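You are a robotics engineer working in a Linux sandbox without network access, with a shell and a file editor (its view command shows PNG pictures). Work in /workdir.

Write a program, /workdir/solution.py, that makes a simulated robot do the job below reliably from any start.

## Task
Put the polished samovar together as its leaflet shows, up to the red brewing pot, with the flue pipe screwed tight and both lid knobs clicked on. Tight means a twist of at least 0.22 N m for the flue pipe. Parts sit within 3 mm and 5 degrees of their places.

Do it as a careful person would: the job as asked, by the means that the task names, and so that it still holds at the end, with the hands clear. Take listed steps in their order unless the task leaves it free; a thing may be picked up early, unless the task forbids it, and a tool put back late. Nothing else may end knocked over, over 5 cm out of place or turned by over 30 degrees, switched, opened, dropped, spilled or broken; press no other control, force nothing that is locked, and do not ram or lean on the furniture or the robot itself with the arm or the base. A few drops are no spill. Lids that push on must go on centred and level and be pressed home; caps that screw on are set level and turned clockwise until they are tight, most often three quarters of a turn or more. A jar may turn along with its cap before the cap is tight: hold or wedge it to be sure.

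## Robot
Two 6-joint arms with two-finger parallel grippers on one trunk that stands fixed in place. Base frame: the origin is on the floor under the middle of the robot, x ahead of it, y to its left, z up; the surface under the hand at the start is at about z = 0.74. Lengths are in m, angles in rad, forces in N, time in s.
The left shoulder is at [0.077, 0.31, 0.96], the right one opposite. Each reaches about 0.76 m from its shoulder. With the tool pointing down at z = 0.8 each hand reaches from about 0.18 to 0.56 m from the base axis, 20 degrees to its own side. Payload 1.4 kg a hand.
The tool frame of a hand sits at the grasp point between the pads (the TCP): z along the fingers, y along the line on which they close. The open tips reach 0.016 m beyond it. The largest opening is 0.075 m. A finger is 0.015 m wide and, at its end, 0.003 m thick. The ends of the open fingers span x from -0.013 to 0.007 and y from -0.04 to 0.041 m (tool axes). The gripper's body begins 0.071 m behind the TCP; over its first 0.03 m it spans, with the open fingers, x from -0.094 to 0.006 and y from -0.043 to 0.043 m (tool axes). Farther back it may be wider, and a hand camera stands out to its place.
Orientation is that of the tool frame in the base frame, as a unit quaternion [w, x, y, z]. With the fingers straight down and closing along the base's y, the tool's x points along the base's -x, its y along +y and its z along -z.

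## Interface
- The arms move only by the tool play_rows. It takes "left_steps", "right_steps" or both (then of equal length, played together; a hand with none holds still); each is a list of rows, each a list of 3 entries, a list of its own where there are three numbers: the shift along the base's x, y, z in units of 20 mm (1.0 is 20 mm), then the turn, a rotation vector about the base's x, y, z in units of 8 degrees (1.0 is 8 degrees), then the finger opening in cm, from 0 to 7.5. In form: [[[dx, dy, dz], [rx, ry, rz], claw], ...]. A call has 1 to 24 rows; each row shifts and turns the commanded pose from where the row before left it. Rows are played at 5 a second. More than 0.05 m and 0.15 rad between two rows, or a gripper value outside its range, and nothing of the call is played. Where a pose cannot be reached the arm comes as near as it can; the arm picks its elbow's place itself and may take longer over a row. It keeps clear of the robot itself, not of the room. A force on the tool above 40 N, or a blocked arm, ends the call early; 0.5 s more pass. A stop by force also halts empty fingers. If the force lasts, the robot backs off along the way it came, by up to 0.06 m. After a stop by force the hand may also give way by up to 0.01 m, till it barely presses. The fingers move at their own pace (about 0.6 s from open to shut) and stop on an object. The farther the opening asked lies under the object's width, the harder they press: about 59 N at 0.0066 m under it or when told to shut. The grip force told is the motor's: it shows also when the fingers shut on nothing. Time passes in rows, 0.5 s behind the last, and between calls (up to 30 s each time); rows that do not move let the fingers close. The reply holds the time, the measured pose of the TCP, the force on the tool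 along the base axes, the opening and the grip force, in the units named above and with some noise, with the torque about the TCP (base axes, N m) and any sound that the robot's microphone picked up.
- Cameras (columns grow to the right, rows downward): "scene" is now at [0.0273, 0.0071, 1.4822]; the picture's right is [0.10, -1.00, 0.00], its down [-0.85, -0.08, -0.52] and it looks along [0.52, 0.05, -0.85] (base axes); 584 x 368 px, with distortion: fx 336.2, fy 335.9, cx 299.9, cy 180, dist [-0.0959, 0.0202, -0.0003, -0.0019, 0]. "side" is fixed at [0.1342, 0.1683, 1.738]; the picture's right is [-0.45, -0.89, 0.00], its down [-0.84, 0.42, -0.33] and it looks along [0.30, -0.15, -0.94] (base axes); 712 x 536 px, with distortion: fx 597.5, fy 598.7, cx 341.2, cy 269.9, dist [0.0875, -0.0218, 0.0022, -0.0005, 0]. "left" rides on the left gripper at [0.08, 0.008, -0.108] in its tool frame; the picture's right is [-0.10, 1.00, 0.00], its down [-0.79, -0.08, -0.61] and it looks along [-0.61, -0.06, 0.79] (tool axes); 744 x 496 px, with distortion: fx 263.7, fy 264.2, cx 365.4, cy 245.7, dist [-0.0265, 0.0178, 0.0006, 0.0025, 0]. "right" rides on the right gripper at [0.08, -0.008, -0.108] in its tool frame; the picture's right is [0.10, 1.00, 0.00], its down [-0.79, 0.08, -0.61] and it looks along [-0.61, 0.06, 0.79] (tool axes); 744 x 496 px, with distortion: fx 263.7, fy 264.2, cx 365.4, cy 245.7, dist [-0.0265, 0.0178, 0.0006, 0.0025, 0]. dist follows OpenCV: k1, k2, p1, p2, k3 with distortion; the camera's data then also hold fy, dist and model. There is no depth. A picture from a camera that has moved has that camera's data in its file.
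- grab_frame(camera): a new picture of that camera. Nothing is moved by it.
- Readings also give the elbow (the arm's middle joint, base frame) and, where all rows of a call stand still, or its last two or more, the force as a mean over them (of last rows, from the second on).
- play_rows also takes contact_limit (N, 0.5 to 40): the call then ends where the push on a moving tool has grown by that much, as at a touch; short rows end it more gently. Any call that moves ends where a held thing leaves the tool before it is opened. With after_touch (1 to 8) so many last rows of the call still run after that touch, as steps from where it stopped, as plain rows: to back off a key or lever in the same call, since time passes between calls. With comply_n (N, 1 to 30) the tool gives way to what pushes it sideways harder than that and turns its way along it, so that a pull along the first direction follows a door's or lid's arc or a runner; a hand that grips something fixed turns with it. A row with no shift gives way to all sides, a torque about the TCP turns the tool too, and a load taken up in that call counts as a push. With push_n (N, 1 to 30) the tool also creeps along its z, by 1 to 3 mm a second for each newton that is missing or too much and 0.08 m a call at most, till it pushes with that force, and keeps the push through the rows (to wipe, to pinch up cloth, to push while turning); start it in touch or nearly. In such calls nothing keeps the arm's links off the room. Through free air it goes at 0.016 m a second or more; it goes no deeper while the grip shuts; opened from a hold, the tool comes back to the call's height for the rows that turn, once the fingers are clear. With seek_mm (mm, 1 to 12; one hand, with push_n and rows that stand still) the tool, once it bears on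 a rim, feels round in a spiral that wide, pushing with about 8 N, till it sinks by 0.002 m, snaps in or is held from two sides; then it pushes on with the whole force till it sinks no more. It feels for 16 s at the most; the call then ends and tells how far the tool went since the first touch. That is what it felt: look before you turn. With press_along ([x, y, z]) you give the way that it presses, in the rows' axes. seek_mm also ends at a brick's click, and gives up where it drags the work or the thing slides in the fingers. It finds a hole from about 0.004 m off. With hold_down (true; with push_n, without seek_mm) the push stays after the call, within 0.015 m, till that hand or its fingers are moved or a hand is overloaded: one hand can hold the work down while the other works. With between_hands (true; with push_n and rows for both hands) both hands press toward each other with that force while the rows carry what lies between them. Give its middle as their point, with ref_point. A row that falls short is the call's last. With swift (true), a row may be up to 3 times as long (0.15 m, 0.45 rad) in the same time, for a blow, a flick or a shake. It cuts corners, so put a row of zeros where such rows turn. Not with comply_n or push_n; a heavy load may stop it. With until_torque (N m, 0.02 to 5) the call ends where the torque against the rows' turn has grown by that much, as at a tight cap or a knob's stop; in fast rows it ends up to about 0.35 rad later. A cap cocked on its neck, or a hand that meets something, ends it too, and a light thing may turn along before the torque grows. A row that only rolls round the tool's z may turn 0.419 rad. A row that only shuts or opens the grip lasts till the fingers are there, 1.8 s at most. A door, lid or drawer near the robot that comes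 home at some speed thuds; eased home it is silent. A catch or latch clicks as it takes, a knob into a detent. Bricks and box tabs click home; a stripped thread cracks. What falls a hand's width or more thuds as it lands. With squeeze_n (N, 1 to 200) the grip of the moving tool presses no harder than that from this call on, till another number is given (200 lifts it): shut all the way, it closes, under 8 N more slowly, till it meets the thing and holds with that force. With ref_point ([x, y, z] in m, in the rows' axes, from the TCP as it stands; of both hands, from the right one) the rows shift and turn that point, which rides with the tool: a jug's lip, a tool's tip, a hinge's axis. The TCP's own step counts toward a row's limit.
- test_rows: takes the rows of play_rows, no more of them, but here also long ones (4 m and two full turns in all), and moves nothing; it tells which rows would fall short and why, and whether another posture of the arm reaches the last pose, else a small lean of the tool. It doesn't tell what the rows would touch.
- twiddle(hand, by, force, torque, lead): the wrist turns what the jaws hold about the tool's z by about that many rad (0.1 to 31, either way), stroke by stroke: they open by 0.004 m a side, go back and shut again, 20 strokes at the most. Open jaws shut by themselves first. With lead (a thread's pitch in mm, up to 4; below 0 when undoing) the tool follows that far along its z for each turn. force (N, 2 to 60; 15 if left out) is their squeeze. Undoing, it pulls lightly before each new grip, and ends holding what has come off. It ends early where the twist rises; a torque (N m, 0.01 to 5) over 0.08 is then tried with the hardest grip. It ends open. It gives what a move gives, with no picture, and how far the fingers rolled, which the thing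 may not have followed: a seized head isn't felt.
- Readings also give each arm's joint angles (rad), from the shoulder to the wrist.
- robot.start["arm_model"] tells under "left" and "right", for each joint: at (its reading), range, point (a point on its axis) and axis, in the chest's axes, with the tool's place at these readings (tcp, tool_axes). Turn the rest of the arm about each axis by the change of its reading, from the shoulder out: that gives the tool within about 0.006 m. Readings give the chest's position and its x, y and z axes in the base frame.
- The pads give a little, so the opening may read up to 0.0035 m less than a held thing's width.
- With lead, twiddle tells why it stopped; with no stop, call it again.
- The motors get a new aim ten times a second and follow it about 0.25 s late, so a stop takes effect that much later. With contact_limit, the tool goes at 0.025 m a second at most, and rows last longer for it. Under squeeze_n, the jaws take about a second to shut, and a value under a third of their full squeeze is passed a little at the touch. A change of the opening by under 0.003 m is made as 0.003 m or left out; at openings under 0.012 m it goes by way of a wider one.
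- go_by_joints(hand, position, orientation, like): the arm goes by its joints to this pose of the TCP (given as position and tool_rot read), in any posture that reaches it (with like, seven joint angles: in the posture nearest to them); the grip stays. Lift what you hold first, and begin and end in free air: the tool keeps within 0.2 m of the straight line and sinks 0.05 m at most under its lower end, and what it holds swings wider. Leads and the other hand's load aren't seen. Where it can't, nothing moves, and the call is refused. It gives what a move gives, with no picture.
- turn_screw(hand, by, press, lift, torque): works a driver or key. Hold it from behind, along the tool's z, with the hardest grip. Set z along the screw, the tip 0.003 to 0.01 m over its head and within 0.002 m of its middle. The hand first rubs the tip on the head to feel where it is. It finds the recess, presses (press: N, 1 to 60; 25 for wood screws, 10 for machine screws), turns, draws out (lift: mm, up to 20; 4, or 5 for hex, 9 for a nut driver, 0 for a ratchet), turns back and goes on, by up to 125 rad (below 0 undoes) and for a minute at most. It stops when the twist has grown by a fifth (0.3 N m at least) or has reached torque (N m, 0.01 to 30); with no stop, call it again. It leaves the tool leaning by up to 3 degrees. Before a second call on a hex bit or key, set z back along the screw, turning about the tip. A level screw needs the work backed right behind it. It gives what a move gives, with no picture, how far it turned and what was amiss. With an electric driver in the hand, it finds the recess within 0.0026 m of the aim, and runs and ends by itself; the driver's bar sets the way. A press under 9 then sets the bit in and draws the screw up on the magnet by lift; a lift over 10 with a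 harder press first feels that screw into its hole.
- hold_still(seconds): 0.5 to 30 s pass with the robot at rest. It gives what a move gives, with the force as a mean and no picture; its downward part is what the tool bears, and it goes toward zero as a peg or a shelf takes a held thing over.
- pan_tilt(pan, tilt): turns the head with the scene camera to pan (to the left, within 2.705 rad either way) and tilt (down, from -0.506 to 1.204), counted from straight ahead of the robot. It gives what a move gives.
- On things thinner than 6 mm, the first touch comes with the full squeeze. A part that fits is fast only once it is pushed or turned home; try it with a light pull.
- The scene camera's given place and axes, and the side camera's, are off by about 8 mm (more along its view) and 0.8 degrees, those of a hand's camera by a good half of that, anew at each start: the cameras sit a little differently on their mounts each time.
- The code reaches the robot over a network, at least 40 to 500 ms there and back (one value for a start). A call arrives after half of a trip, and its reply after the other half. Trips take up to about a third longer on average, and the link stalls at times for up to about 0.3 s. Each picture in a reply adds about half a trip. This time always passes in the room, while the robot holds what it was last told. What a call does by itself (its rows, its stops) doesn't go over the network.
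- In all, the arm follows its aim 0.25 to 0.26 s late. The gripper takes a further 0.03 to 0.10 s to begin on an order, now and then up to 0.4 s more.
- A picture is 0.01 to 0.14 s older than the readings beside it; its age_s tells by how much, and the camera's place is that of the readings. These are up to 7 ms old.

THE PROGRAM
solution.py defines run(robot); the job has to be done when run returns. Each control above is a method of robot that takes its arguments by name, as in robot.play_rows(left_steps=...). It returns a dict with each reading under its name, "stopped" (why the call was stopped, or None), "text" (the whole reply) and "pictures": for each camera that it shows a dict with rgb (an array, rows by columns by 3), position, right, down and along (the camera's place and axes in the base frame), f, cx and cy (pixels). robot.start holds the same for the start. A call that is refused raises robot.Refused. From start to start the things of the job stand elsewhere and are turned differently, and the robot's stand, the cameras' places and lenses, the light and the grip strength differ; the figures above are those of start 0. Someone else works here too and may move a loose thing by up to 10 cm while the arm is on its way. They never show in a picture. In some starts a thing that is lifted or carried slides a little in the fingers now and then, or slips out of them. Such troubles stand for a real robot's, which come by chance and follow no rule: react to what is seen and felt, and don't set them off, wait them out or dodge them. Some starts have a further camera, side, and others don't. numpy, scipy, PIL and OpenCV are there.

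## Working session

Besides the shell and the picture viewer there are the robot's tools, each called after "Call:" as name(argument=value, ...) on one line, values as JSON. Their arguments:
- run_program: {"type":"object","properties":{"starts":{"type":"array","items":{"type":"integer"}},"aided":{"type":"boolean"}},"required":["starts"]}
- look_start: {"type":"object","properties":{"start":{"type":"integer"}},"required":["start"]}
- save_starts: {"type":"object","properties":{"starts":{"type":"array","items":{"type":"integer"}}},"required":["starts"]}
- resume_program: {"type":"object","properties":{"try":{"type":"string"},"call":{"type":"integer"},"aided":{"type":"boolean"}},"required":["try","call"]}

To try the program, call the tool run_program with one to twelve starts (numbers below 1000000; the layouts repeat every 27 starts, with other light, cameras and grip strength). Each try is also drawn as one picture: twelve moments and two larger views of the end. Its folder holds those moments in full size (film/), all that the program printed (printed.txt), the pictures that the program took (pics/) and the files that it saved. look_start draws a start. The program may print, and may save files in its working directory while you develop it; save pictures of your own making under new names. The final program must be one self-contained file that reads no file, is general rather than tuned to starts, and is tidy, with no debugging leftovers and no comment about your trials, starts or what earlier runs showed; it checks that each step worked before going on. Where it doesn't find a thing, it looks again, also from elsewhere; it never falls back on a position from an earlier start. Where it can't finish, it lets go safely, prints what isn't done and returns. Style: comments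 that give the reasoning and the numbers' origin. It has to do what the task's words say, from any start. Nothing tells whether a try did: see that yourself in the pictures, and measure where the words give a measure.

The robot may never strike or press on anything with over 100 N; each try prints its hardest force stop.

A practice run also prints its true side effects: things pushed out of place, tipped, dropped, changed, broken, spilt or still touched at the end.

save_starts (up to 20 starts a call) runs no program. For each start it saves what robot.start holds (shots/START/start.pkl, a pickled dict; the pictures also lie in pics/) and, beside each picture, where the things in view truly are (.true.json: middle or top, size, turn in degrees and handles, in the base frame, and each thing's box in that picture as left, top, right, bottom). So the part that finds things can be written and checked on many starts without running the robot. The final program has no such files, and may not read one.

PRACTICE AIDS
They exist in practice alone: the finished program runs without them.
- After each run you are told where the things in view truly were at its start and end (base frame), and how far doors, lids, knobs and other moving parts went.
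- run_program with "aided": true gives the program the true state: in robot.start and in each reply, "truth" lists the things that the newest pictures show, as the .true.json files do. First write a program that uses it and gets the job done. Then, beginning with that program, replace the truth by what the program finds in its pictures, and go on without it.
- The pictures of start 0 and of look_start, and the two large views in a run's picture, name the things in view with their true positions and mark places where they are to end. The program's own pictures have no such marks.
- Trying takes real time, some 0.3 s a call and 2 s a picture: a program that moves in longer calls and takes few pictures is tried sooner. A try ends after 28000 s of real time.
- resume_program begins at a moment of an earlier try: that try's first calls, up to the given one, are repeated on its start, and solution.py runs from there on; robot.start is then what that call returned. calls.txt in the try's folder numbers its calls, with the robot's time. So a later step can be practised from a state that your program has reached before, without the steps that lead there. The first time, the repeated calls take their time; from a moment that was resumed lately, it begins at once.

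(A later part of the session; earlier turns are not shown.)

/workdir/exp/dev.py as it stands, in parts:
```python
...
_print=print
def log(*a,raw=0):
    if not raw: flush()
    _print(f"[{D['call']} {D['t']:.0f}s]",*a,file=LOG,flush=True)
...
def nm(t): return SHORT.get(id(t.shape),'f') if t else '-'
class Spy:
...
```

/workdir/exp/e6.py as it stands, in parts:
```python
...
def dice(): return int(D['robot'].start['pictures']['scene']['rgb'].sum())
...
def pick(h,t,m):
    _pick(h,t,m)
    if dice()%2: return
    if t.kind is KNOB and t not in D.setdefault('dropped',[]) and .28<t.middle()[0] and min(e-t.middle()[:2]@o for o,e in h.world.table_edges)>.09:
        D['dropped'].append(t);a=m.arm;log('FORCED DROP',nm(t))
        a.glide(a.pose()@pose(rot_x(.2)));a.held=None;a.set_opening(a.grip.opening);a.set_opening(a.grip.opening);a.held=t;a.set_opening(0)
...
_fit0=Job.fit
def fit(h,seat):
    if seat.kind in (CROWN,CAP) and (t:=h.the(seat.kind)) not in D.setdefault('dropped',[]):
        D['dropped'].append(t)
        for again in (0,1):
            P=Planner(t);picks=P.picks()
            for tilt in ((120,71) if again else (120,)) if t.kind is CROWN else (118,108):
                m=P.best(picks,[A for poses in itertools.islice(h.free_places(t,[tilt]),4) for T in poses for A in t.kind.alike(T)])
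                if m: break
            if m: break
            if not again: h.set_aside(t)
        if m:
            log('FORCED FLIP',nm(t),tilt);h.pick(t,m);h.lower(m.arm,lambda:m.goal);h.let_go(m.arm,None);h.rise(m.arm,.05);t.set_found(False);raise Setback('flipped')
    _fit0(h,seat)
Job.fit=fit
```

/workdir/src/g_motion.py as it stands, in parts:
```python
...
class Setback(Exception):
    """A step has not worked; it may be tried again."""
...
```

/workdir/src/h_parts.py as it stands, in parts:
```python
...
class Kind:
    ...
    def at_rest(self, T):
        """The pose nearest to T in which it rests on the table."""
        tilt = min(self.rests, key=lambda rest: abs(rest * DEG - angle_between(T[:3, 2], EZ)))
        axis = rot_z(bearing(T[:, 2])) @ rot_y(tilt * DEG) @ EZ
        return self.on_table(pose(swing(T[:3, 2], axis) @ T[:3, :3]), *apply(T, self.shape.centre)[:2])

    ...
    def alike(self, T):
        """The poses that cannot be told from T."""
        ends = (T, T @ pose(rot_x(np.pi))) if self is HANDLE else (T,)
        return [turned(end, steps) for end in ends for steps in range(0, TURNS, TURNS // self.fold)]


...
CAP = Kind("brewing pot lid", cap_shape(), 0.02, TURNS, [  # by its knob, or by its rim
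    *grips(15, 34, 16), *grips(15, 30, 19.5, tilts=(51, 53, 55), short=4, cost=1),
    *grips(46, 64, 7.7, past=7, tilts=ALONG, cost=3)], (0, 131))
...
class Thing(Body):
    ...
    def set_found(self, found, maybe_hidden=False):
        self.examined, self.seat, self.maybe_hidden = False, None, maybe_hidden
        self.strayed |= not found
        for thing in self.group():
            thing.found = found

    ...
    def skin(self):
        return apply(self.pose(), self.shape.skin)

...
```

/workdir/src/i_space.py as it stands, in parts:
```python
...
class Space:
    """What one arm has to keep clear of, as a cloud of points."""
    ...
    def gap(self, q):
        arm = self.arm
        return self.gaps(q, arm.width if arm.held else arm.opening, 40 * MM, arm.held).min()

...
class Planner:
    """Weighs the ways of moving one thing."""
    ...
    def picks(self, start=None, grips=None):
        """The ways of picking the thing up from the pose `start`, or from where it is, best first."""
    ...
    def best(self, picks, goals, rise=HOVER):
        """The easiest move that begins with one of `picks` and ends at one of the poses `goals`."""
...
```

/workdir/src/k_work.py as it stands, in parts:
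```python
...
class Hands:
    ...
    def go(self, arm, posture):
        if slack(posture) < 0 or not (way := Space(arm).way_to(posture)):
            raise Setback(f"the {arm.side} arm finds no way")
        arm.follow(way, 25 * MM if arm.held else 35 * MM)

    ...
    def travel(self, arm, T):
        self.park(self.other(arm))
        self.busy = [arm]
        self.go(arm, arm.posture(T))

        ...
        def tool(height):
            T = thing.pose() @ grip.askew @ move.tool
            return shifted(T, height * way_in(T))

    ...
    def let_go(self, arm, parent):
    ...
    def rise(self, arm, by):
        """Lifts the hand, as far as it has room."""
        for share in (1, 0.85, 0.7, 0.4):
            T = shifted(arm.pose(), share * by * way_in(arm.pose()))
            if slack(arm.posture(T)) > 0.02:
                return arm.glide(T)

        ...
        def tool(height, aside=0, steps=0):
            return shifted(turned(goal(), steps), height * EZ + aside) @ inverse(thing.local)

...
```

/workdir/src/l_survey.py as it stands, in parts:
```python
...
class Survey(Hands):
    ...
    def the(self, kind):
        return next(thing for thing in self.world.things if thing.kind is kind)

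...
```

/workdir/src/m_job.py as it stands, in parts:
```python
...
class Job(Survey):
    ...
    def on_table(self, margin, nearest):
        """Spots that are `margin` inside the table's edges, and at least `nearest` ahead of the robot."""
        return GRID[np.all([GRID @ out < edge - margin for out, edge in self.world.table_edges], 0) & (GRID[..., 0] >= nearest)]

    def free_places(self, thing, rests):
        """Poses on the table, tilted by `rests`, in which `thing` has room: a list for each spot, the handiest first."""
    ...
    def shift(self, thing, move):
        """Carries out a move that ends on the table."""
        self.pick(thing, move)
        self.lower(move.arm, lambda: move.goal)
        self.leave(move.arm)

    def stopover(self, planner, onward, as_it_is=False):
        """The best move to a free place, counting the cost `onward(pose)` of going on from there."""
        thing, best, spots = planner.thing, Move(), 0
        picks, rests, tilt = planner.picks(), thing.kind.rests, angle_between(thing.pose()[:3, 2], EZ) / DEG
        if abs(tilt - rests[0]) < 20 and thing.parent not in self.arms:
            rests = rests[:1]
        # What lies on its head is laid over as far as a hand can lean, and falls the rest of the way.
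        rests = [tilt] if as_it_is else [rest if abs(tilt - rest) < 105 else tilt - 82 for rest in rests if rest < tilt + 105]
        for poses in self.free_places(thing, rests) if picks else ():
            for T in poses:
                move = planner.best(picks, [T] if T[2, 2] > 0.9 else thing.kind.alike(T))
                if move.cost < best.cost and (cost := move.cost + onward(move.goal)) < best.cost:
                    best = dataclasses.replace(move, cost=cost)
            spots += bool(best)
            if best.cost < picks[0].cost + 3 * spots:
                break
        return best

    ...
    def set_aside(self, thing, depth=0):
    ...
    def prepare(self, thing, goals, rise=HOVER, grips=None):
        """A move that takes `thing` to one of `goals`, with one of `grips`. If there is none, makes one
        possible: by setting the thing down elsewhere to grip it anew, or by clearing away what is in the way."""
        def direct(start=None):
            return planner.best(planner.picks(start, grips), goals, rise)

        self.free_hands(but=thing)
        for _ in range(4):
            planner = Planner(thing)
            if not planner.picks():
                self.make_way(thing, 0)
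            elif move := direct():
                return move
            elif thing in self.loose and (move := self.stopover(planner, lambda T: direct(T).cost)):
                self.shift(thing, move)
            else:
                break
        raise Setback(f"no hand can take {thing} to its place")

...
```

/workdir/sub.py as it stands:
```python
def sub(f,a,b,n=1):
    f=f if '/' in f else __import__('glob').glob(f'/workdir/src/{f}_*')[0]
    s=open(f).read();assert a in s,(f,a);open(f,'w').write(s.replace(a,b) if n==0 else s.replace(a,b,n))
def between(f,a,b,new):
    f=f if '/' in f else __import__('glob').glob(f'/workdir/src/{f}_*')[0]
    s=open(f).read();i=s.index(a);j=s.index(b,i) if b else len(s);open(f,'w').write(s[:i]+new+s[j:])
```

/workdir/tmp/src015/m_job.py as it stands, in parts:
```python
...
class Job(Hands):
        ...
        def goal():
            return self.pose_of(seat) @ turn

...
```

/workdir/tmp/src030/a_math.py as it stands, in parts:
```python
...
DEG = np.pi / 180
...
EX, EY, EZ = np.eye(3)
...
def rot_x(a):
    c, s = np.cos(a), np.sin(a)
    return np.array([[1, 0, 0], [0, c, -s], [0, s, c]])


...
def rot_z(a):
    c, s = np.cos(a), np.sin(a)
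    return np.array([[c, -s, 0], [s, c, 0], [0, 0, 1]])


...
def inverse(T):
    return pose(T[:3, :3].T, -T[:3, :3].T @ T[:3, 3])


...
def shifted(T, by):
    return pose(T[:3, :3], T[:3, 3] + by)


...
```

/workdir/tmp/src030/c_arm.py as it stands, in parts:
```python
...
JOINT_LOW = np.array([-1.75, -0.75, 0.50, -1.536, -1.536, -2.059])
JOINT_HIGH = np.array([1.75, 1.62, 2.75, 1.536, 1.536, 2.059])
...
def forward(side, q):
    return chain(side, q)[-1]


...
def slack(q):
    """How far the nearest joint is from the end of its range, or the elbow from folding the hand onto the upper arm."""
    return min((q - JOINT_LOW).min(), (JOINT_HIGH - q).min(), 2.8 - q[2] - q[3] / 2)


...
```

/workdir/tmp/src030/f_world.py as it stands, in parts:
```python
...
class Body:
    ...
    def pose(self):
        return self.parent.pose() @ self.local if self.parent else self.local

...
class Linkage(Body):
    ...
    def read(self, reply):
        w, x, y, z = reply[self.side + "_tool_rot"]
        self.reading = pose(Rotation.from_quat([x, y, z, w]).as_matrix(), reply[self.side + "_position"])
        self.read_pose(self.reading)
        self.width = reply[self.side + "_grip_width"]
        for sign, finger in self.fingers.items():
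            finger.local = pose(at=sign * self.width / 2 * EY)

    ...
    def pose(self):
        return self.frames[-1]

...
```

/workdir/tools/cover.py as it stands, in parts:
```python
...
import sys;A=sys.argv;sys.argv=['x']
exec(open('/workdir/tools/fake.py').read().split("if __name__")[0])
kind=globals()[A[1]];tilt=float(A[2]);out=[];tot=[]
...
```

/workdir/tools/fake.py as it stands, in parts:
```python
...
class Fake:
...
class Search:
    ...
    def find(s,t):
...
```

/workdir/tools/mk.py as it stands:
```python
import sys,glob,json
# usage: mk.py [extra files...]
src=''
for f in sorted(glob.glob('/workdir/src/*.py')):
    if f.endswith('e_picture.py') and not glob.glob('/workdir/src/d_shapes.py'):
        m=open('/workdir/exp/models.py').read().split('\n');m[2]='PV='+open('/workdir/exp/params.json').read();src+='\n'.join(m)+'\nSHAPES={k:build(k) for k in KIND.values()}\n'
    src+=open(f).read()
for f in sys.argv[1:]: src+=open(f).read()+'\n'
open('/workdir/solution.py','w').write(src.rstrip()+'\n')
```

```bash
cd /workdir && kill -- -$(cat /tmp/bash_jobs.1000/e4e3072dadf1/pid); export OMP_NUM_THREADS=1; cat > tmp/f.py <<'E'
__name__='x';exec(open('/workdir/tools/fake.py').read())
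h=Job(Spy(Fake(0)));s=Search(h.world,None)
for t in h.world.things:
    if not t.found: s.find(t)
t=h.the(CAP)
for tilt in (131,49):
  for yaw in range(0,360,60):
    P=Planner(t);T=CAP.on_table(pose(rot_z(yaw*DEG)@rot_x(tilt*DEG)),.35,.4 if tilt==49 else -.35)
    _print(tilt,yaw,sorted({round(np.degrees(np.arctan2(*(lambda z:(z[0],-z[2]))(p.grip.tools[0][:3,2])))) for p in Planner(t,but=h.loose).picks(T)}))
E
timeout 100 python tmp/f.py
```

```text
131 0 [-125, -108, -90, 105, 118, 128, 133, 137]
131 60 [105, 118, 128, 133, 137]
131 120 [105, 118, 128, 133, 137]
131 180 [-125, -108, -90, 105, 118, 128, 133, 137]
131 240 [-125, -108, -90]
131 300 [-125, -108, -90, 105, 118]
49 0 [-75, -62, -52, -47, -43, -30, -15, 0, 12, 24, 34, 41, 47, 51, 52, 53, 55, 72]
49 60 [-75, -62, -52, -47, -43, -30, 12, 24, 34, 41, 47, 51, 52, 53, 55, 72, 90]
49 120 [24, 34, 41, 47, 51, 52, 53, 55, 72, 90]
49 180 [-75, -62, -52, -47, -43, -30, -15, 0, 12, 24, 34, 41, 47, 51, 52, 53, 55, 72, 90]
49 240 [-75, -62, -52, -47, -43, -30, -15, 0, 12, 24, 34, 41, 47, 52]
49 300 [-75, -62, -52, -47, -43, -30, -15]bash: kill: (-15403) - No such process
```

```bash
cd /workdir && export OMP_NUM_THREADS=1; tail -n 3 /tmp/bash_jobs.1000/e4e3072dadf1/stdout; python - <<'E'
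from sub import *
sub('m','tilt - 82','tilt - 76')
E
python tools/mk.py exp/dev.py exp/e3.py; timeout 60 python tools/fall.py CAP 131 "[0,1]" & timeout 60 python tools/fall.py CAP 131 "[5,7]"; wait;  python tools/mk.py exp/dev.py exp/e3.py exp/e6.py
```

```text
['[327 709s] FORCED FLIP crown 71\n']
4 cpu 29 sim 1014 ring:l1 foot:l0 ring:l1 urn:l1 pipe:l7 pipe:l1 handle:r4 handle:r4 key:l6 lid:r1 knob:r1 knob:r2 crown:l1 crown:l1 crown:r2 pot:r2 cap:r0 cap:r1 ['flipped']
['[327 709s] FORCED FLIP crown 71\n', '[338 745s] FORCED FLIP crown 71\n']
0 0.44,-0.23 yaw 198 cap:r5 cap:r1 DONE 4s []
1 0.45,-0.34 yaw 150 cap:r5 cap:r1 DONE 2s []
5 0.50,-0.29 yaw 80 ['105:no hand can take the brewing pot lid to its ', '108:no hand can take the brewing pot lid to its ', '110:no hand can take the brewing pot lid to its ']
```

```bash
cd /workdir && export OMP_NUM_THREADS=1; python - <<'E'
from sub import *
sub('m','''            elif thing in self.loose and (move := self.stopover(planner, lambda T: direct(T).cost)):
                self.shift(thing, move)
            else:
                break
''','''            elif thing not in self.loose:
                break
            elif move := self.stopover(planner, lambda T: direct(T).cost):
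                self.shift(thing, move)
            else:
                self.set_aside(thing)
''')
between('exp/e6.py','        for again in','    _fit0(h,seat)','''        P=Planner(t);picks=P.picks();tilt=128 if dice()%4<3 or t.kind is CAP else 80
        m=P.best(picks,[shifted(A,.035*EZ) for poses in itertools.islice(h.free_places(t,[tilt]),6) for T in poses for A in t.kind.alike(T)])
        if m:
            log('FORCED FLIP',nm(t),tilt);h.pick(t,m);h.travel(m.arm,m.goal@inverse(t.local));h.let_go(m.arm,None);D['fallen']=t.kind.at_rest(t.pose());h.rise(m.arm,.05);t.set_found(False);raise Setback('flipped')
''')
E
tail -n 12 exp/e6.py | cut -c1-80; python tools/mk.py exp/dev.py exp/e3.py exp/e6.py; timeout 100 python tools/fake.py "[1]" & timeout 100 python tools/fake.py "[5]"; wait
```

```text
        a.glide(a.pose()@pose(rot_x(.2)));a.held=None;a.set_opening(a.grip.openi
Hands.pick=pick
_fit0=Job.fit
def fit(h,seat):
    if seat.kind in (CROWN,CAP) and (t:=h.the(seat.kind)) not in D.setdefault('d
        D['dropped'].append(t)
        P=Planner(t);picks=P.picks();tilt=128 if dice()%4<3 or t.kind is CAP els
        m=P.best(picks,[shifted(A,.035*EZ) for poses in itertools.islice(h.free_
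        if m:
            log('FORCED FLIP',nm(t),tilt);h.pick(t,m);h.travel(m.arm,m.goal@inve
    _fit0(h,seat)
Job.fit=fit
1 cpu 19 sim 859 pipe:l1 foot:l0 ring:l1 urn:l0 pipe:l1 pipe:l1 handle:r4 handle:r4 key:r2 lid:r1 knob:l1 knob:r1 crown:r1 crown:l2 pot:l2 cap:r1 ['flipped']
5 cpu 25 sim 961 crown:l0 foot:l0 ring:l1 pipe:l0 knob:l2 urn:l1 urn:l0 pipe:l2 pipe:l1 handle:r4 handle:r4 key:l2 lid:r1 knob:r1 knob:l1 crown:l0 pot:r1 cap:r1 []
```

```bash
cd /workdir && export OMP_NUM_THREADS=1; python - <<'E'
from sub import *
sub('exp/e6.py','picks=P.picks();','picks=sum(([p for p in P.picks() if p.arm is a and -p.tool[2,2]<.7][:3] for a in h.arms),[]);picks.sort(key=lambda p:p.cost);')
sub('exp/e6.py','[tilt]),6) for T in poses for','[tilt]),40) for T in poses if .45<T[0,3]<.6 and min(e-T[:2,3]@o for o,e in h.world.table_edges)>.1 for')
E
python tools/mk.py exp/dev.py exp/e3.py exp/e6.py; timeout 130 python tools/fake.py "[1,2]" & timeout 130 python tools/fake.py "[5,7]"; wait
```

```text
1 cpu 19 sim 891 pipe:l1 foot:l0 ring:l1 urn:l0 pipe:l1 pipe:l1 handle:r4 handle:r4 key:r2 lid:r1 knob:l1 knob:r1 crown:l2 crown:l1 pot:l2 cap:r1 ['flipped']
5 cpu 24 sim 961 crown:l0 foot:l0 ring:l1 pipe:l0 knob:l2 urn:l1 urn:l0 pipe:l2 pipe:l1 handle:r4 handle:r4 key:l2 lid:r1 knob:r1 knob:l1 crown:l0 pot:r1 cap:r1 []
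2 cpu 20 sim 847 crown:l0 foot:l0 ring:l1 urn:l0 pipe:l3 pipe:l2 pipe:l1 handle:r4 handle:r4 key:l4 key:l1 lid:r1 knob:l1 knob:l2 crown:l1 pot:l0 cap:r1 []
7 cpu 23 sim 925 crown:l0 knob:l1 foot:l0 ring:l3 lid:l0 urn:l0 pipe:l7 pipe:l1 handle:r4 handle:r4 key:l2 lid:l1 knob:r2 knob:l1 crown:l0 pot:l1 cap:l1 []
```

```bash
cd /workdir && export OMP_NUM_THREADS=1; python - <<'E'
from sub import *
between('exp/e6.py','        P=Planner(t);','    _fit0(h,seat)','''        for m in [p for p in Planner(t).picks() if -p.tool[2,2]<.65][:1]:
            a=m.arm;R=np.random.default_rng(0);tree=cKDTree(np.vstack([o.skin()[:,:2] for o in h.world.things if o is not t]));best=(-9,0,0);S=Space(a,[t])
            for q in R.uniform(JOINT_LOW+.1,JOINT_HIGH-.1,(60000,6)):
                T=forward(a.side,q)@inverse(m.tool);p=T[:3,3];tilt=np.arccos(T[2,2])/DEG
                if .78<p[2]<.85 and (v:=min(tilt,150)/300-p[2])>best[0] and slack(q)>.1 and min(e-p[:2]@o for o,e in h.world.table_edges)>.09 and tree.query(p[:2])[0]>.06 and p[0]>.3 and S.gap(q)>.02: best=v,q,tilt
            if best[2]>70:
                log('FORCED FLIP',nm(t),best[2]);D.setdefault('moves',[]).append('%.0f'%best[2]);h.pick(t,m);h.go(a,best[1]);h.let_go(a,None);D['fallen']=t.kind.at_rest(t.pose());h.rise(a,.05);t.set_found(False);raise Setback('flipped')
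''')
E
python tools/mk.py exp/dev.py exp/e3.py exp/e6.py; timeout 100 python tools/fake.py "[2]" & timeout 100 python tools/fake.py "[5]"; wait
```

```text
h,t,m)
    ~~~~~^^^^^^^
  File "/workdir/solution.py", line 2616, in g
    if before: before(*a,**k)
               ~~~~~~^^^^^^^^
  File "/workdir/solution.py", line 2665, in log_move
    def log_move(s,t,m): log('MOVE',nm(t),m.arm.side,'cost %.1f'%m.cost,'tilt %.0f'%(angle_between(m.tool[:3,2],-EZ)/DEG),'w %.0f'%(m.grip.width*1e3),'from',t.middle()[:2]*1e3,'to',m.goal[:3,3]*1e3);D.setdefault('moves',[]).append(f'{nm(t)}:{m.arm.side[0]}{m.cost:.0f}')
                                                                                                                                                                                     ~~~~~~^^^^^^
TypeError: 'NoneType' object is not subscriptable

2 cpu 20 sim 719 crown:l0 foot:l0 ring:l1 urn:l0 pipe:l3 pipe:l2 pipe:l1 handle:r4 handle:r4 key:l4 key:l1 lid:r1 knob:l1 knob:l2 100 []
h,t,m)
    ~~~~~^^^^^^^
  File "/workdir/solution.py", line 2616, in g
    if before: before(*a,**k)
               ~~~~~~^^^^^^^^
  File "/workdir/solution.py", line 2665, in log_move
    def log_move(s,t,m): log('MOVE',nm(t),m.arm.side,'cost %.1f'%m.cost,'tilt %.0f'%(angle_between(m.tool[:3,2],-EZ)/DEG),'w %.0f'%(m.grip.width*1e3),'from',t.middle()[:2]*1e3,'to',m.goal[:3,3]*1e3);D.setdefault('moves',[]).append(f'{nm(t)}:{m.arm.side[0]}{m.cost:.0f}')
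                                                                                                                                                                                     ~~~~~~^^^^^^
TypeError: 'NoneType' object is not subscriptable

5 cpu 23 sim 801 crown:l0 foot:l0 ring:l1 pipe:l0 knob:l2 urn:l1 urn:l0 pipe:l2 pipe:l1 handle:r4 handle:r4 key:l2 lid:r1 knob:r1 knob:l1 100 []
```

```bash
cd /workdir && export OMP_NUM_THREADS=1; python - <<'E'
from sub import *
sub('exp/e6.py','a=m.arm;R=','a=m.arm;m.goal=pose();R=');sub('exp/e6.py','.78<p[2]<.85','.78<p[2]<.88');sub('exp/e6.py','60000','150000')
E
python tools/mk.py exp/dev.py exp/e3.py exp/e6.py; timeout 100 python tools/fake.py "[2]" & timeout 100 python tools/fake.py "[5]"; wait
```

```text
2 cpu 43 sim 1083 crown:l0 foot:l0 ring:l1 urn:l0 pipe:l3 pipe:l2 pipe:l1 handle:r4 handle:r4 key:l4 key:l1 lid:r1 knob:l1 knob:l2 131 crown:l1 crown:l9 crown:l1 pot:l1 130 cap:r1 cap:r8 cap:l1 ['flipped']
5 cpu 47 sim 1186 crown:l0 foot:l0 ring:l1 pipe:l0 knob:l2 urn:l1 urn:l0 pipe:l2 pipe:l1 handle:r4 handle:r4 key:l2 lid:r1 knob:r1 knob:l1 131 crown:l1 crown:l9 crown:l1 pot:r1 133 cap:r1 cap:l5 cap:l1 ['flipped']
```

Call:
run_program(starts=[45,62,70,71,73,74,75,76,77,78,79,80], aided=true)

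```text
start 45: the program ran to its end; ended at 1380 s after 850 calls; force stops 0; side effects: none; picture: runs/031_start45/film.png
truly, at the start (base frame, m): samovar foot middle [0.271, 0.283, 0.776], turned -27.0 degrees; vent ring middle [0.519, 0.233, 0.752], turned -58.0 degrees; samovar urn middle [0.471, 0.428, 0.796], turned 178.0 degrees; tap key middle [0.514, 0.001, 0.767], turned -58.0 degrees; samovar handle middle [0.53, -0.097, 0.757], turned -91.0 degrees; samovar handle middle [0.529, -0.157, 0.757], turned -91.0 degrees; samovar lid middle [0.406, -0.041, 0.753], turned -87.0 degrees; samovar crown middle [0.253, -0.004, 0.754], turned -129.0 degrees; red brewing pot middle [0.251, -0.162, 0.769], turned 160.0 degrees; brewing pot lid middle [0.422, -0.194, 0.754], turned -153.0 degrees; flue pipe middle [0.361, 0.081, 0.757], turned 0.0 degrees; lid knob middle [0.182, -0.006, 0.749], turned -118.0 degrees; lid knob middle [0.435, 0.127, 0.749], turned 23.0 degrees; polishing holder middle [0.53, -0.096, 0.753], turned -91.0 degrees
truly, at the end (base frame, m): samovar foot middle [0.356, 0.034, 0.776], turned -161.0 degrees; vent ring middle [0.356, 0.034, 0.782], turned -85.0 degrees; samovar urn middle [0.337, 0.012, 0.843], turned -41.0 degrees; tap key middle [0.299, -0.03, 0.841], turned 139.0 degrees; samovar handle middle [0.417, -0.018, 0.877], turned -41.0 degrees; samovar handle middle [0.294, 0.088, 0.877], turned -41.0 degrees; samovar lid middle [0.357, 0.034, 0.906], turned -42.0 degrees; samovar crown middle [0.358, -0.109, 0.754], turned 171.0 degrees; red brewing pot middle [0.251, -0.162, 0.769], turned 160.0 degrees; brewing pot lid middle [0.422, -0.194, 0.754], turned -153.0 degrees; flue pipe middle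 [0.356, 0.034, 0.866], turned -10.0 degrees; lid knob middle [0.367, -0.004, 0.915], turned -143.0 degrees; lid knob middle [0.324, 0.063, 0.916], turned -22.0 degrees; large gear middle [0.265, 0.755, 0.764], turned -90.0 degrees; gear cover middle [0.375, 0.72, 0.754], turned -90.0 degrees
CHECK knob:24.0mm,0d,t138 crown:229.1mm,0d,t0 pot:299.7mm,-159d,t0 cap:346.2mm,0d,t0 cpu 163 ['215:the right hand falls short', '697:the lid knob has slipped out', '738:the right hand falls short', '822:the lid knob does not sit right', '827:no hand can get at the lid knob', '831:no hand can get at the lid knob']

start 62: the program ran to its end; ended at 1618 s after 881 calls; force stops 0; side effects: none; picture: runs/031_start62/film.png
truly, at the start (base frame, m): samovar foot middle [0.487, 0.033, 0.776], turned -98.0 degrees; vent ring middle [0.321, 0.168, 0.752], turned -15.0 degrees; samovar urn middle [0.513, 0.348, 0.796], turned 21.0 degrees; tap key middle [0.511, -0.319, 0.767], turned -130.0 degrees; samovar handle middle [0.591, -0.179, 0.757], turned -66.0 degrees; samovar handle middle [0.615, -0.234, 0.757], turned -66.0 degrees; samovar lid middle [0.44, -0.115, 0.753], turned -90.0 degrees; samovar crown middle [0.302, -0.162, 0.754], turned -135.0 degrees; red brewing pot middle [0.297, -0.299, 0.769], turned 170.0 degrees; brewing pot lid middle [0.442, -0.279, 0.754], turned 53.0 degrees; flue pipe middle [0.321, 0.307, 0.757], turned -67.0 degrees; lid knob middle [0.556, 0.192, 0.749], turned -125.0 degrees; lid knob middle [0.466, 0.158, 0.749], turned -24.0 degrees; polishing holder middle [0.591, -0.179, 0.753], turned -66.0 degrees
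truly, at the end (base frame, m): samovar foot middle [0.346, 0.032, 0.776], turned -103.0 degrees; vent ring middle [0.346, 0.033, 0.782], turned -29.0 degrees; samovar urn middle [0.327, 0.01, 0.843], turned -40.0 degrees; tap key middle [0.291, -0.033, 0.841], turned -40.0 degrees; samovar handle middle [0.408, -0.019, 0.877], turned -40.0 degrees; samovar handle middle [0.285, 0.085, 0.877], turned -40.0 degrees; samovar lid middle [0.346, 0.032, 0.906], turned -39.0 degrees; samovar crown middle [0.347, 0.033, 0.933], turned 43.0 degrees; red brewing pot middle [0.347, 0.034, 0.97], turned -40.0 degrees; brewing pot lid middle [0.346, 0.034, 1.006], turned -80.0 degrees; flue pipe middle [0.346, 0.032, 0.866], turned -63.0 degrees; lid knob middle [0.38, 0.005, 0.916], turned -55.0 degrees; lid knob middle [0.312, 0.06, 0.916], turned -23.0 degrees; large gear middle [0.315, 0.655, 0.764], turned -90.0 degrees; gear cover middle [0.425, 0.62, 0.754], turned -90.0 degrees
OK 2.2 cpu 108 ['168:stopped in row 7 (left hand): the held thing', '549:the lid knob has slipped out', '629:the lid knob has slipped out', '729:flipped', '832:flipped']

start 70: the program ran to its end; ended at 1342 s after 898 calls; force stops 0; side effects: none; picture: runs/031_start70/film.png
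truly, at the start (base frame, m): samovar foot middle [0.449, 0.169, 0.776], turned 51.0 degrees; vent ring middle [0.284, 0.232, 0.752], turned -32.0 degrees; samovar urn middle [0.453, 0.482, 0.796], turned -151.0 degrees; tap key middle [0.532, -0.246, 0.767], turned 180.0 degrees; samovar handle middle [0.555, -0.069, 0.757], turned -90.0 degrees; samovar handle middle [0.555, -0.129, 0.757], turned -90.0 degrees; samovar lid middle [0.435, -0.06, 0.753], turned -90.0 degrees; samovar crown middle [0.29, 0.004, 0.754], turned 148.0 degrees; red brewing pot middle [0.329, -0.202, 0.769], turned 174.0 degrees; brewing pot lid middle [0.477, -0.192, 0.754], turned 21.0 degrees; flue pipe middle [0.602, 0.075, 0.757], turned 90.0 degrees; lid knob middle [0.304, 0.163, 0.749], turned 169.0 degrees; lid knob middle [0.582, 0.181, 0.749], turned 170.0 degrees; polishing holder middle [0.555, -0.068, 0.753], turned -90.0 degrees
truly, at the end (base frame, m): samovar foot middle [0.344, 0.045, 0.776], turned 22.0 degrees; vent ring middle [0.344, 0.045, 0.782], turned -11.0 degrees; samovar urn middle [0.325, 0.023, 0.843], turned -39.0 degrees; tap key middle [0.288, -0.021, 0.841], turned 142.0 degrees; samovar handle middle [0.406, -0.006, 0.877], turned -39.0 degrees; samovar handle middle [0.28, 0.097, 0.877], turned -39.0 degrees; samovar lid middle [0.344, 0.045, 0.906], turned -39.0 degrees; samovar crown middle [0.344, 0.046, 0.933], turned -66.0 degrees; red brewing pot middle [0.344, 0.045, 0.97], turned -39.0 degrees; brewing pot lid middle [0.344, 0.045, 1.006], turned -78.0 degrees; flue pipe middle [0.344, 0.045, 0.866], turned -55.0 degrees; lid knob middle [0.309, 0.072, 0.916], turned 98.0 degrees; lid knob middle [0.378, 0.017, 0.916], turned 132.0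 degrees; large gear middle [0.315, 0.755, 0.764], turned -90.0 degrees; gear cover middle [0.425, 0.72, 0.754], turned -90.0 degrees
OK 2.1 cpu 109 ['614:the lid knob has slipped out', '696:flipped', '809:flipped', '848:the brewing pot lid is not where it should b']

start 71: the program ran to its end; ended at 1369 s after 843 calls; force stops 0; side effects: none; picture: runs/031_start71/film.png
truly, at the start (base frame, m): samovar foot middle [0.481, 0.158, 0.776], turned -76.0 degrees; vent ring middle [0.238, 0.313, 0.752], turned 18.0 degrees; samovar urn middle [0.45, 0.482, 0.796], turned 75.0 degrees; tap key middle [0.61, 0.187, 0.767], turned 94.0 degrees; samovar handle middle [0.555, -0.036, 0.757], turned -104.0 degrees; samovar handle middle [0.541, -0.095, 0.757], turned -104.0 degrees; samovar lid middle [0.412, -0.005, 0.753], turned -90.0 degrees; samovar crown middle [0.266, -0.012, 0.754], turned 108.0 degrees; red brewing pot middle [0.335, -0.183, 0.769], turned -134.0 degrees; brewing pot lid middle [0.628, -0.19, 0.754], turned -79.0 degrees; flue pipe middle [0.337, 0.161, 0.757], turned -53.0 degrees; lid knob middle [0.383, 0.319, 0.749], turned -115.0 degrees; lid knob middle [0.583, 0.232, 0.749], turned 2.0 degrees; polishing holder middle [0.556, -0.036, 0.753], turned -104.0 degrees
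truly, at the end (base frame, m): samovar foot middle [0.342, 0.027, 0.776], turned -102.0 degrees; vent ring middle [0.342, 0.027, 0.782], turned 22.0 degrees; samovar urn middle [0.323, 0.005, 0.843], turned -42.0 degrees; tap key middle [0.284, -0.037, 0.841], turned 140.0 degrees; samovar handle middle [0.402, -0.028, 0.877], turned 139.0 degrees; samovar handle middle [0.281, 0.081, 0.877], turned -42.0 degrees; samovar lid middle [0.343, 0.027, 0.906], turned -42.0 degrees; samovar crown middle [0.342, 0.027, 0.933], turned -5.0 degrees; red brewing pot middle [0.342, 0.027, 0.97], turned -41.0 degrees; brewing pot lid middle [0.395, -0.036, 0.754], turned -167.0 degrees; flue pipe middle [0.342, 0.027, 0.866], turned 145.0 degrees; lid knob middle [0.31, 0.056, 0.916], turned -156.0 degrees; lid knob middle [0.375, -0.003, 0.916], turned -39.0 degrees; large gear middle [0.315, 0.755, 0.764], turned -90.0 degrees; gear cover middle [0.425, 0.72, 0.754], turned -90.0 degrees
CHECK cap:265.1mm,0d,t131 cpu 124 ['670:flipped', '707:the crown is not where it should be', '804:flipped', '819:no hand can get at the brewing pot lid', '822:no hand can get at the brewing pot lid', '825:no hand can get at the brewing pot lid']

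start 73: the program ran to its end; ended at 1473 s after 883 calls; force stops 0; side effects: none; picture: runs/031_start73/film.png
truly, at the start (base frame, m): samovar foot middle [0.497, 0.113, 0.776], turned -86.0 degrees; vent ring middle [0.336, 0.121, 0.752], turned -171.0 degrees; samovar urn middle [0.501, 0.344, 0.796], turned 5.0 degrees; tap key middle [0.598, 0.011, 0.767], turned -88.0 degrees; samovar handle middle [0.629, -0.119, 0.757], turned -93.0 degrees; samovar handle middle [0.626, -0.178, 0.757], turned -93.0 degrees; samovar lid middle [0.495, -0.073, 0.753], turned -92.0 degrees; samovar crown middle [0.341, -0.076, 0.754], turned 130.0 degrees; red brewing pot middle [0.372, -0.206, 0.769], turned 83.0 degrees; brewing pot lid middle [0.489, -0.247, 0.754], turned -83.0 degrees; flue pipe middle [0.614, 0.125, 0.757], turned 94.0 degrees; lid knob middle [0.371, 0.043, 0.749], turned 177.0 degrees; lid knob middle [0.664, 0.054, 0.749], turned 59.0 degrees; large gear middle [0.365, 0.705, 0.764], turned -90.0 degrees; gear cover middle [0.475, 0.67, 0.754], turned -90.0 degrees; polishing holder middle [0.629, -0.118, 0.753], turned -93.0 degrees
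truly, at the end (base frame, m): samovar foot middle [0.352, 0.026, 0.776], turned -109.0 degrees; vent ring middle [0.353, 0.026, 0.782], turned -174.0 degrees; samovar urn middle [0.331, 0.007, 0.843], turned -49.0 degrees; tap key middle [0.289, -0.03, 0.841], turned -48.0 degrees; samovar handle middle [0.406, -0.034, 0.877], turned -49.0 degrees; samovar handle middle [0.3, 0.088, 0.877], turned -49.0 degrees; samovar lid middle [0.353, 0.027, 0.906], turned -48.0 degrees; samovar crown middle [0.353, 0.025, 0.933], turned -75.0 degrees; red brewing pot middle [0.353, 0.026, 0.97], turned -48.0 degrees; brewing pot lid middle [0.487, -0.026, 0.754], turned -126.0 degrees; flue pipe middle [0.352, 0.026, 0.866], turned 134.0 degrees; lid knob middle [0.382, -0.006, 0.916], turned -141.0 degrees; lid knob middle [0.323, 0.059, 0.916], turned 10.0 degrees; large gear middle [0.365, 0.705, 0.764], turned -90.0 degrees; gear cover middle [0.475, 0.67, 0.754], turned -90.0 degrees
CHECK cap:290.6mm,0d,t131 cpu 119 ['14:the brewing pot is not where it was seen', '705:flipped', '844:flipped', '857:no hand can get at the brewing pot lid', '861:no hand can get at the brewing pot lid', '865:no hand can get at the brewing pot lid']

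start 74: the program ran to its end; ended at 1056 s after 696 calls; force stops 0; side effects: none; picture: runs/031_start74/film.png
truly, at the start (base frame, m): samovar foot middle [0.49, 0.128, 0.776], turned -88.0 degrees; vent ring middle [0.337, 0.392, 0.752], turned 68.0 degrees; samovar urn middle [0.494, 0.456, 0.796], turned -78.0 degrees; tap key middle [0.522, 0.227, 0.767], turned -152.0 degrees; samovar handle middle [0.61, -0.041, 0.757], turned -84.0 degrees; samovar handle middle [0.616, -0.101, 0.757], turned -84.0 degrees; samovar lid middle [0.49, -0.015, 0.753], turned -90.0 degrees; samovar crown middle [0.361, -0.003, 0.754], turned -120.0 degrees; red brewing pot middle [0.441, -0.165, 0.769], turned 49.0 degrees; brewing pot lid middle [0.604, -0.23, 0.754], turned -96.0 degrees; flue pipe middle [0.667, 0.289, 0.757], turned 166.0 degrees; lid knob middle [0.361, 0.311, 0.749], turned -6.0 degrees; lid knob middle [0.346, 0.173, 0.749], turned -7.0 degrees; polishing holder middle [0.609, -0.041, 0.753], turned -84.0 degrees
truly, at the end (base frame, m): 
CHECK crown:507.8mm,0d,t0 pot:291.8mm,95d,t0 cap:441.7mm,0d,t0 cpu 81 ['645:flipped', '691:Giving up: the crown cannot be found. Not fi']

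start 75: the program ran to its end; ended at 194 s after 56 calls; force stops 0; side effects: none; picture: runs/031_start75/film.png
truly, at the start (base frame, m): samovar foot middle [0.524, 0.014, 0.776], turned -19.0 degrees; vent ring middle [0.339, 0.033, 0.752], turned 152.0 degrees; samovar urn middle [0.486, 0.205, 0.796], turned -90.0 degrees; tap key middle [0.713, -0.37, 0.767], turned 103.0 degrees; samovar handle middle [0.642, -0.206, 0.757], turned -85.0 degrees; samovar handle middle [0.647, -0.266, 0.757], turned -85.0 degrees; samovar lid middle [0.481, -0.192, 0.753], turned -103.0 degrees; samovar crown middle [0.36, -0.173, 0.754], turned 3.0 degrees; red brewing pot middle [0.329, -0.343, 0.769], turned 108.0 degrees; brewing pot lid middle [0.437, -0.387, 0.754], turned 101.0 degrees; flue pipe middle [0.601, 0.197, 0.757], turned 74.0 degrees; lid knob middle [0.336, -0.242, 0.749], turned -133.0 degrees; lid knob middle [0.416, 0.073, 0.749], turned -169.0 degrees; large gear middle [0.365, 0.605, 0.764], turned -90.0 degrees; gear cover middle [0.475, 0.57, 0.754], turned -90.0 degrees; paddle beater middle [0.605, 0.5, 0.809], turned -90.0 degrees
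truly, at the end (base frame, m): samovar foot middle [0.524, 0.014, 0.776], turned -19.0 degrees; vent ring middle [0.339, 0.033, 0.752], turned 152.0 degrees; samovar urn middle [0.486, 0.205, 0.796], turned -90.0 degrees; tap key middle [0.713, -0.37, 0.767], turned 103.0 degrees; samovar handle middle [0.642, -0.206, 0.757], turned -85.0 degrees; samovar handle middle [0.647, -0.266, 0.757], turned -85.0 degrees; samovar lid middle [0.481, -0.192, 0.753], turned -103.0 degrees; samovar crown middle [0.36, -0.173, 0.754], turned 3.0 degrees; red brewing pot middle [0.329, -0.343, 0.769], turned 108.0 degrees; brewing pot lid middle [0.437, -0.387, 0.754], turned 101.0 degrees; flue pipe middle [0.601, 0.197, 0.757], turned 74.0 degrees; lid knob middle [0.336, -0.242, 0.749], turned -133.0 degrees; lid knob middle [0.416, 0.073, 0.749], turned -169.0 degrees; large gear middle [0.365, 0.605, 0.764], turned -90.0 degrees; gear cover middle [0.475, 0.57, 0.754], turned -90.0 degrees
CHECK ring:188.4mm,0d,t0 urn:196.9mm,0d,t0 pipe:226.5mm,0d,t90 key:478.1mm,13d,t0 handle:218.3mm,0d,t14 handle:344.9mm,0d,t14 lid:260.2mm,-13d,t0 knob:224. cpu 34 ['52:Giving up: the flue pipe cannot be found. No']

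start 76: the program ran to its end; ended at 1501 s after 942 calls; force stops 0; side effects: none; picture: runs/031_start76/film.png
truly, at the start (base frame, m): samovar foot middle [0.507, 0.097, 0.776], turned 45.0 degrees; vent ring middle [0.281, 0.335, 0.752], turned -84.0 degrees; samovar urn middle [0.429, 0.312, 0.796], turned -93.0 degrees; tap key middle [0.467, -0.289, 0.767], turned -164.0 degrees; samovar handle middle [0.554, -0.117, 0.757], turned -88.0 degrees; samovar handle middle [0.556, -0.177, 0.757], turned -88.0 degrees; samovar lid middle [0.44, -0.065, 0.753], turned -90.0 degrees; samovar crown middle [0.279, -0.087, 0.754], turned 179.0 degrees; red brewing pot middle [0.293, -0.199, 0.769], turned 28.0 degrees; brewing pot lid middle [0.303, -0.005, 0.754], turned 161.0 degrees; flue pipe middle [0.586, 0.274, 0.757], turned -89.0 degrees; lid knob middle [0.343, 0.181, 0.749], turned 102.0 degrees; lid knob middle [0.33, 0.09, 0.749], turned 6.0 degrees; polishing holder middle [0.554, -0.116, 0.753], turned -88.0 degrees
truly, at the end (base frame, m): samovar foot middle [0.345, 0.042, 0.776], turned 19.0 degrees; vent ring middle [0.345, 0.042, 0.782], turned -124.0 degrees; samovar urn middle [0.326, 0.02, 0.843], turned -40.0 degrees; tap key middle [0.29, -0.025, 0.841], turned -40.0 degrees; samovar handle middle [0.407, -0.009, 0.877], turned -40.0 degrees; samovar handle middle [0.283, 0.095, 0.877], turned -40.0 degrees; samovar lid middle [0.346, 0.042, 0.906], turned -39.0 degrees; samovar crown middle [0.345, 0.042, 0.933], turned 69.0 degrees; red brewing pot middle [0.345, 0.042, 0.97], turned -40.0 degrees; brewing pot lid middle [0.344, 0.041, 1.006], turned 142.0 degrees; flue pipe middle [0.345, 0.042, 0.866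], turned -40.0 degrees; lid knob middle [0.312, 0.07, 0.916], turned 77.0 degrees; lid knob middle [0.38, 0.014, 0.916], turned -64.0 degrees; large gear middle [0.315, 0.705, 0.764], turned -90.0 degrees; gear cover middle [0.425, 0.67, 0.754], turned -90.0 degrees
OK 1.4 cpu 118 ['696:flipped', '737:the crown is not where it should be', '851:flipped']

start 77: the program ran to its end; ended at 1545 s after 867 calls; force stops 0; side effects: none; picture: runs/031_start77/film.png
truly, at the start (base frame, m): samovar foot middle [0.47, 0.116, 0.776], turned -78.0 degrees; vent ring middle [0.552, 0.384, 0.752], turned -116.0 degrees; samovar urn middle [0.352, 0.34, 0.796], turned -155.0 degrees; tap key middle [0.601, -0.253, 0.767], turned -152.0 degrees; samovar handle middle [0.555, -0.119, 0.757], turned -90.0 degrees; samovar handle middle [0.555, -0.179, 0.757], turned -90.0 degrees; samovar lid middle [0.438, -0.036, 0.753], turned -93.0 degrees; samovar crown middle [0.313, 0.107, 0.754], turned 179.0 degrees; red brewing pot middle [0.312, -0.216, 0.769], turned -12.0 degrees; brewing pot lid middle [0.723, -0.139, 0.754], turned -179.0 degrees; flue pipe middle [0.605, 0.172, 0.757], turned -81.0 degrees; lid knob middle [0.555, 0.28, 0.749], turned -35.0 degrees; lid knob middle [0.297, 0.18, 0.749], turned 43.0 degrees
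truly, at the end (base frame, m): samovar foot middle [0.325, 0.036, 0.776], turned -100.0 degrees; vent ring middle [0.326, 0.035, 0.782], turned -140.0 degrees; samovar urn middle [0.308, 0.013, 0.843], turned -39.0 degrees; tap key middle [0.273, -0.032, 0.841], turned -40.0 degrees; samovar handle middle [0.388, -0.016, 0.877], turned -39.0 degrees; samovar handle middle [0.263, 0.086, 0.877], turned -39.0 degrees; samovar lid middle [0.325, 0.037, 0.906], turned -39.0 degrees; samovar crown middle [0.326, 0.036, 0.933], turned 41.0 degrees; red brewing pot middle [0.326, 0.037, 0.97], turned -39.0 degrees; brewing pot lid middle [0.327, 0.037, 1.006], turned -142.0 degrees; flue pipe middle [0.325, 0.036, 0.866], turned 141.0 degrees; lid knob middle [0.36, 0.009, 0.916], turned -74.0 degrees; lid knob middle [0.291, 0.064, 0.916], turned 19.0 degrees; large gear middle [0.315, 0.705, 0.764], turned -90.0 degrees; gear cover middle [0.425, 0.67, 0.754], turned -90.0 degrees
OK 2.4 cpu 96 ['244:stopped in row 10 (left hand): the held thin', '716:flipped']

start 78: the program ran to its end; ended at 1548 s after 863 calls; force stops 1, the hardest at 40 N; side effects: none; picture: runs/031_start78/film.png
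truly, at the start (base frame, m): samovar foot middle [0.476, 0.137, 0.776], turned 166.0 degrees; vent ring middle [0.225, 0.222, 0.752], turned 150.0 degrees; samovar urn middle [0.456, 0.342, 0.796], turned -97.0 degrees; tap key middle [0.442, -0.271, 0.767], turned -178.0 degrees; samovar handle middle [0.511, -0.165, 0.757], turned -93.0 degrees; samovar handle middle [0.509, -0.225, 0.757], turned -93.0 degrees; samovar lid middle [0.393, -0.067, 0.753], turned -87.0 degrees; samovar crown middle [0.24, 0.074, 0.754], turned -60.0 degrees; red brewing pot middle [0.25, -0.17, 0.769], turned 100.0 degrees; brewing pot lid middle [0.386, -0.234, 0.754], turned -174.0 degrees; flue pipe middle [0.308, 0.373, 0.757], turned -94.0 degrees; lid knob middle [0.34, -0.159, 0.749], turned -80.0 degrees; lid knob middle [0.369, 0.152, 0.749], turned -93.0 degrees; polishing holder middle [0.511, -0.164, 0.753], turned -93.0 degrees; samovar leaflet middle [0.675, 0.131, 0.873], turned -92.0 degrees
truly, at the end (base frame, m): samovar foot middle [0.35, 0.057, 0.776], turned 101.0 degrees; vent ring middle [0.35, 0.058, 0.782], turned 104.0 degrees; samovar urn middle [0.332, 0.036, 0.843], turned -39.0 degrees; tap key middle [0.295, -0.008, 0.841], turned 141.0 degrees; samovar handle middle [0.412, 0.008, 0.877], turned -39.0 degrees; samovar handle middle [0.287, 0.111, 0.877], turned -39.0 degrees; samovar lid middle [0.35, 0.058, 0.906], turned -39.0 degrees; samovar crown middle [0.35, 0.058, 0.933], turned 109.0 degrees; red brewing pot middle [0.35, 0.057, 0.97], turned -38.0 degrees; brewing pot lid middle [0.351, 0.056, 1.006], turned -24.0 degrees; flue pipe middle [0.35, 0.057, 0.866], turned 95.0 degrees; lid knob middle [0.384, 0.03, 0.916], turned -74.0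 degrees; lid knob middle [0.316, 0.085, 0.916], turned -41.0 degrees; large gear middle [0.265, 0.705, 0.764], turned -90.0 degrees; gear cover middle [0.375, 0.67, 0.754], turned -90.0 degrees; paddle beater middle [0.505, 0.6, 0.809], turned -90.0 degrees
CHECK handle:3.0mm,0d,t15 foot:0.0mm,20d,t0 cpu 102 ['372:stopped in row 2 (left hand): the force on t', '669:flipped', '754:the brewing pot does not sit right', '811:flipped']

start 79: the program ran to its end; ended at 1222 s after 749 calls; force stops 0; side effects: sv knob1 is still touched; picture: runs/031_start79/film.png
truly, at the start (base frame, m): samovar foot middle [0.492, 0.136, 0.776], turned -89.0 degrees; vent ring middle [0.337, 0.347, 0.752], turned 113.0 degrees; samovar urn middle [0.509, 0.339, 0.796], turned 12.0 degrees; tap key middle [0.658, 0.281, 0.767], turned 127.0 degrees; samovar handle middle [0.619, -0.08, 0.757], turned -101.0 degrees; samovar handle middle [0.607, -0.139, 0.757], turned -101.0 degrees; samovar lid middle [0.454, -0.003, 0.753], turned -91.0 degrees; samovar crown middle [0.337, 0.053, 0.754], turned -76.0 degrees; red brewing pot middle [0.394, -0.16, 0.769], turned -107.0 degrees; brewing pot lid middle [0.638, 0.169, 0.754], turned 134.0 degrees; flue pipe middle [0.297, 0.252, 0.757], turned -11.0 degrees; lid knob middle [0.388, 0.189, 0.749], turned 63.0 degrees; lid knob middle [0.316, 0.165, 0.749], turned 98.0 degrees; polishing holder middle [0.619, -0.08, 0.753], turned -101.0 degrees
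truly, at the end (base frame, m): samovar foot middle [0.35, 0.026, 0.776], turned -102.0 degrees; vent ring middle [0.351, 0.026, 0.782], turned 131.0 degrees; samovar urn middle [0.331, 0.005, 0.843], turned -42.0 degrees; tap key middle [0.293, -0.038, 0.841], turned 138.0 degrees; samovar handle middle [0.411, -0.028, 0.877], turned -42.0 degrees; samovar handle middle [0.291, 0.08, 0.877], turned -42.0 degrees; samovar lid middle [0.351, 0.025, 0.906], turned -42.0 degrees; samovar crown middle [0.49, -0.239, 0.754], turned -136.0 degrees; red brewing pot middle [0.394, -0.16, 0.769], turned -107.0 degrees; brewing pot lid middle [0.638, 0.169, 0.754], turned 134.0 degrees; flue pipe middle [0.35, 0.026, 0.866], turned -85.0 degrees; lid knob middle [0.291, 0.48, 0.889], turned 70.0 degrees; lid knob middle [0.318, 0.055, 0.916], turned 56.0 degrees; large gear middle [0.365, 0.755, 0.764], turned -90.0 degrees; gear cover middle [0.475, 0.72, 0.754], turned -90.0 degrees; paddle beater middle [0.605, 0.65, 0.809], turned -90.0 degrees
CHECK knob:87.2mm,0d,t0 crown:349.1mm,0d,t0 pot:277.4mm,-65d,t0 cap:408.5mm,0d,t0 cpu 111 ['48:the foot has been moved', '654:the lid knob has slipped out', '726:the left hand does not get to its place', '731:there is no room to set the lid knob aside', '734:there is no room to set the lid knob aside', '737:there is no room to set the lid knob aside']

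start 80: the program ran to its end; ended at 1642 s after 1078 calls; force stops 0; side effects: none; picture: runs/031_start80/film.png
truly, at the start (base frame, m): samovar foot middle [0.452, -0.064, 0.776], turned 95.0 degrees; vent ring middle [0.307, 0.092, 0.752], turned -17.0 degrees; samovar urn middle [0.519, 0.235, 0.796], turned 164.0 degrees; tap key middle [0.626, 0.088, 0.767], turned -87.0 degrees; samovar handle middle [0.574, -0.3, 0.757], turned -79.0 degrees; samovar handle middle [0.586, -0.359, 0.757], turned -79.0 degrees; samovar lid middle [0.442, -0.226, 0.753], turned -87.0 degrees; samovar crown middle [0.408, 0.066, 0.754], turned -149.0 degrees; red brewing pot middle [0.3, -0.227, 0.769], turned 175.0 degrees; brewing pot lid middle [0.31, 0.019, 0.754], turned 2.0 degrees; flue pipe middle [0.575, 0.006, 0.757], turned 99.0 degrees; lid knob middle [0.606, -0.117, 0.749], turned 148.0 degrees; lid knob middle [0.261, 0.154, 0.749], turned -114.0 degrees; polishing holder middle [0.574, -0.299, 0.753], turned -79.0 degrees; paddle beater middle [0.555, 0.45, 0.809], turned -90.0 degrees; gear cover middle [0.425, 0.52, 0.754], turned -90.0 degrees
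truly, at the end (base frame, m): samovar foot middle [0.322, 0.012, 0.776], turned 138.0 degrees; vent ring middle [0.321, 0.011, 0.782], turned -13.0 degrees; samovar urn middle [0.302, -0.011, 0.843], turned -41.0 degrees; tap key middle [0.264, -0.054, 0.841], turned 139.0 degrees; samovar handle middle [0.381, -0.044, 0.877], turned -41.0 degrees; samovar handle middle [0.26, 0.064, 0.877], turned -41.0 degrees; samovar lid middle [0.321, 0.011, 0.906], turned -41.0 degrees; samovar crown middle [0.322, 0.011, 0.933], turned -61.0 degrees; red brewing pot middle [0.322, 0.011, 0.97], turned -41.0 degrees; brewing pot lid middle [0.322, 0.011, 1.006], turned -141.0 degrees; flue pipe middle [0.322, 0.012, 0.866], turned 93.0 degrees; lid knob middle [0.355, -0.018, 0.916], turned -86.0 degrees; lid knob middle [0.288, 0.04, 0.916], turned -65.0 degrees; large gear middle [0.315, 0.555, 0.764], turned -90.0 degrees; gear cover middle [0.425, 0.52, 0.754], turned -90.0 degrees
CHECK handle:3.6mm,0d,t15 cpu 121 ['326:stopped in row 7 (left hand): the held thing', '788:the lid knob has slipped out', '904:flipped', '1021:flipped']
```

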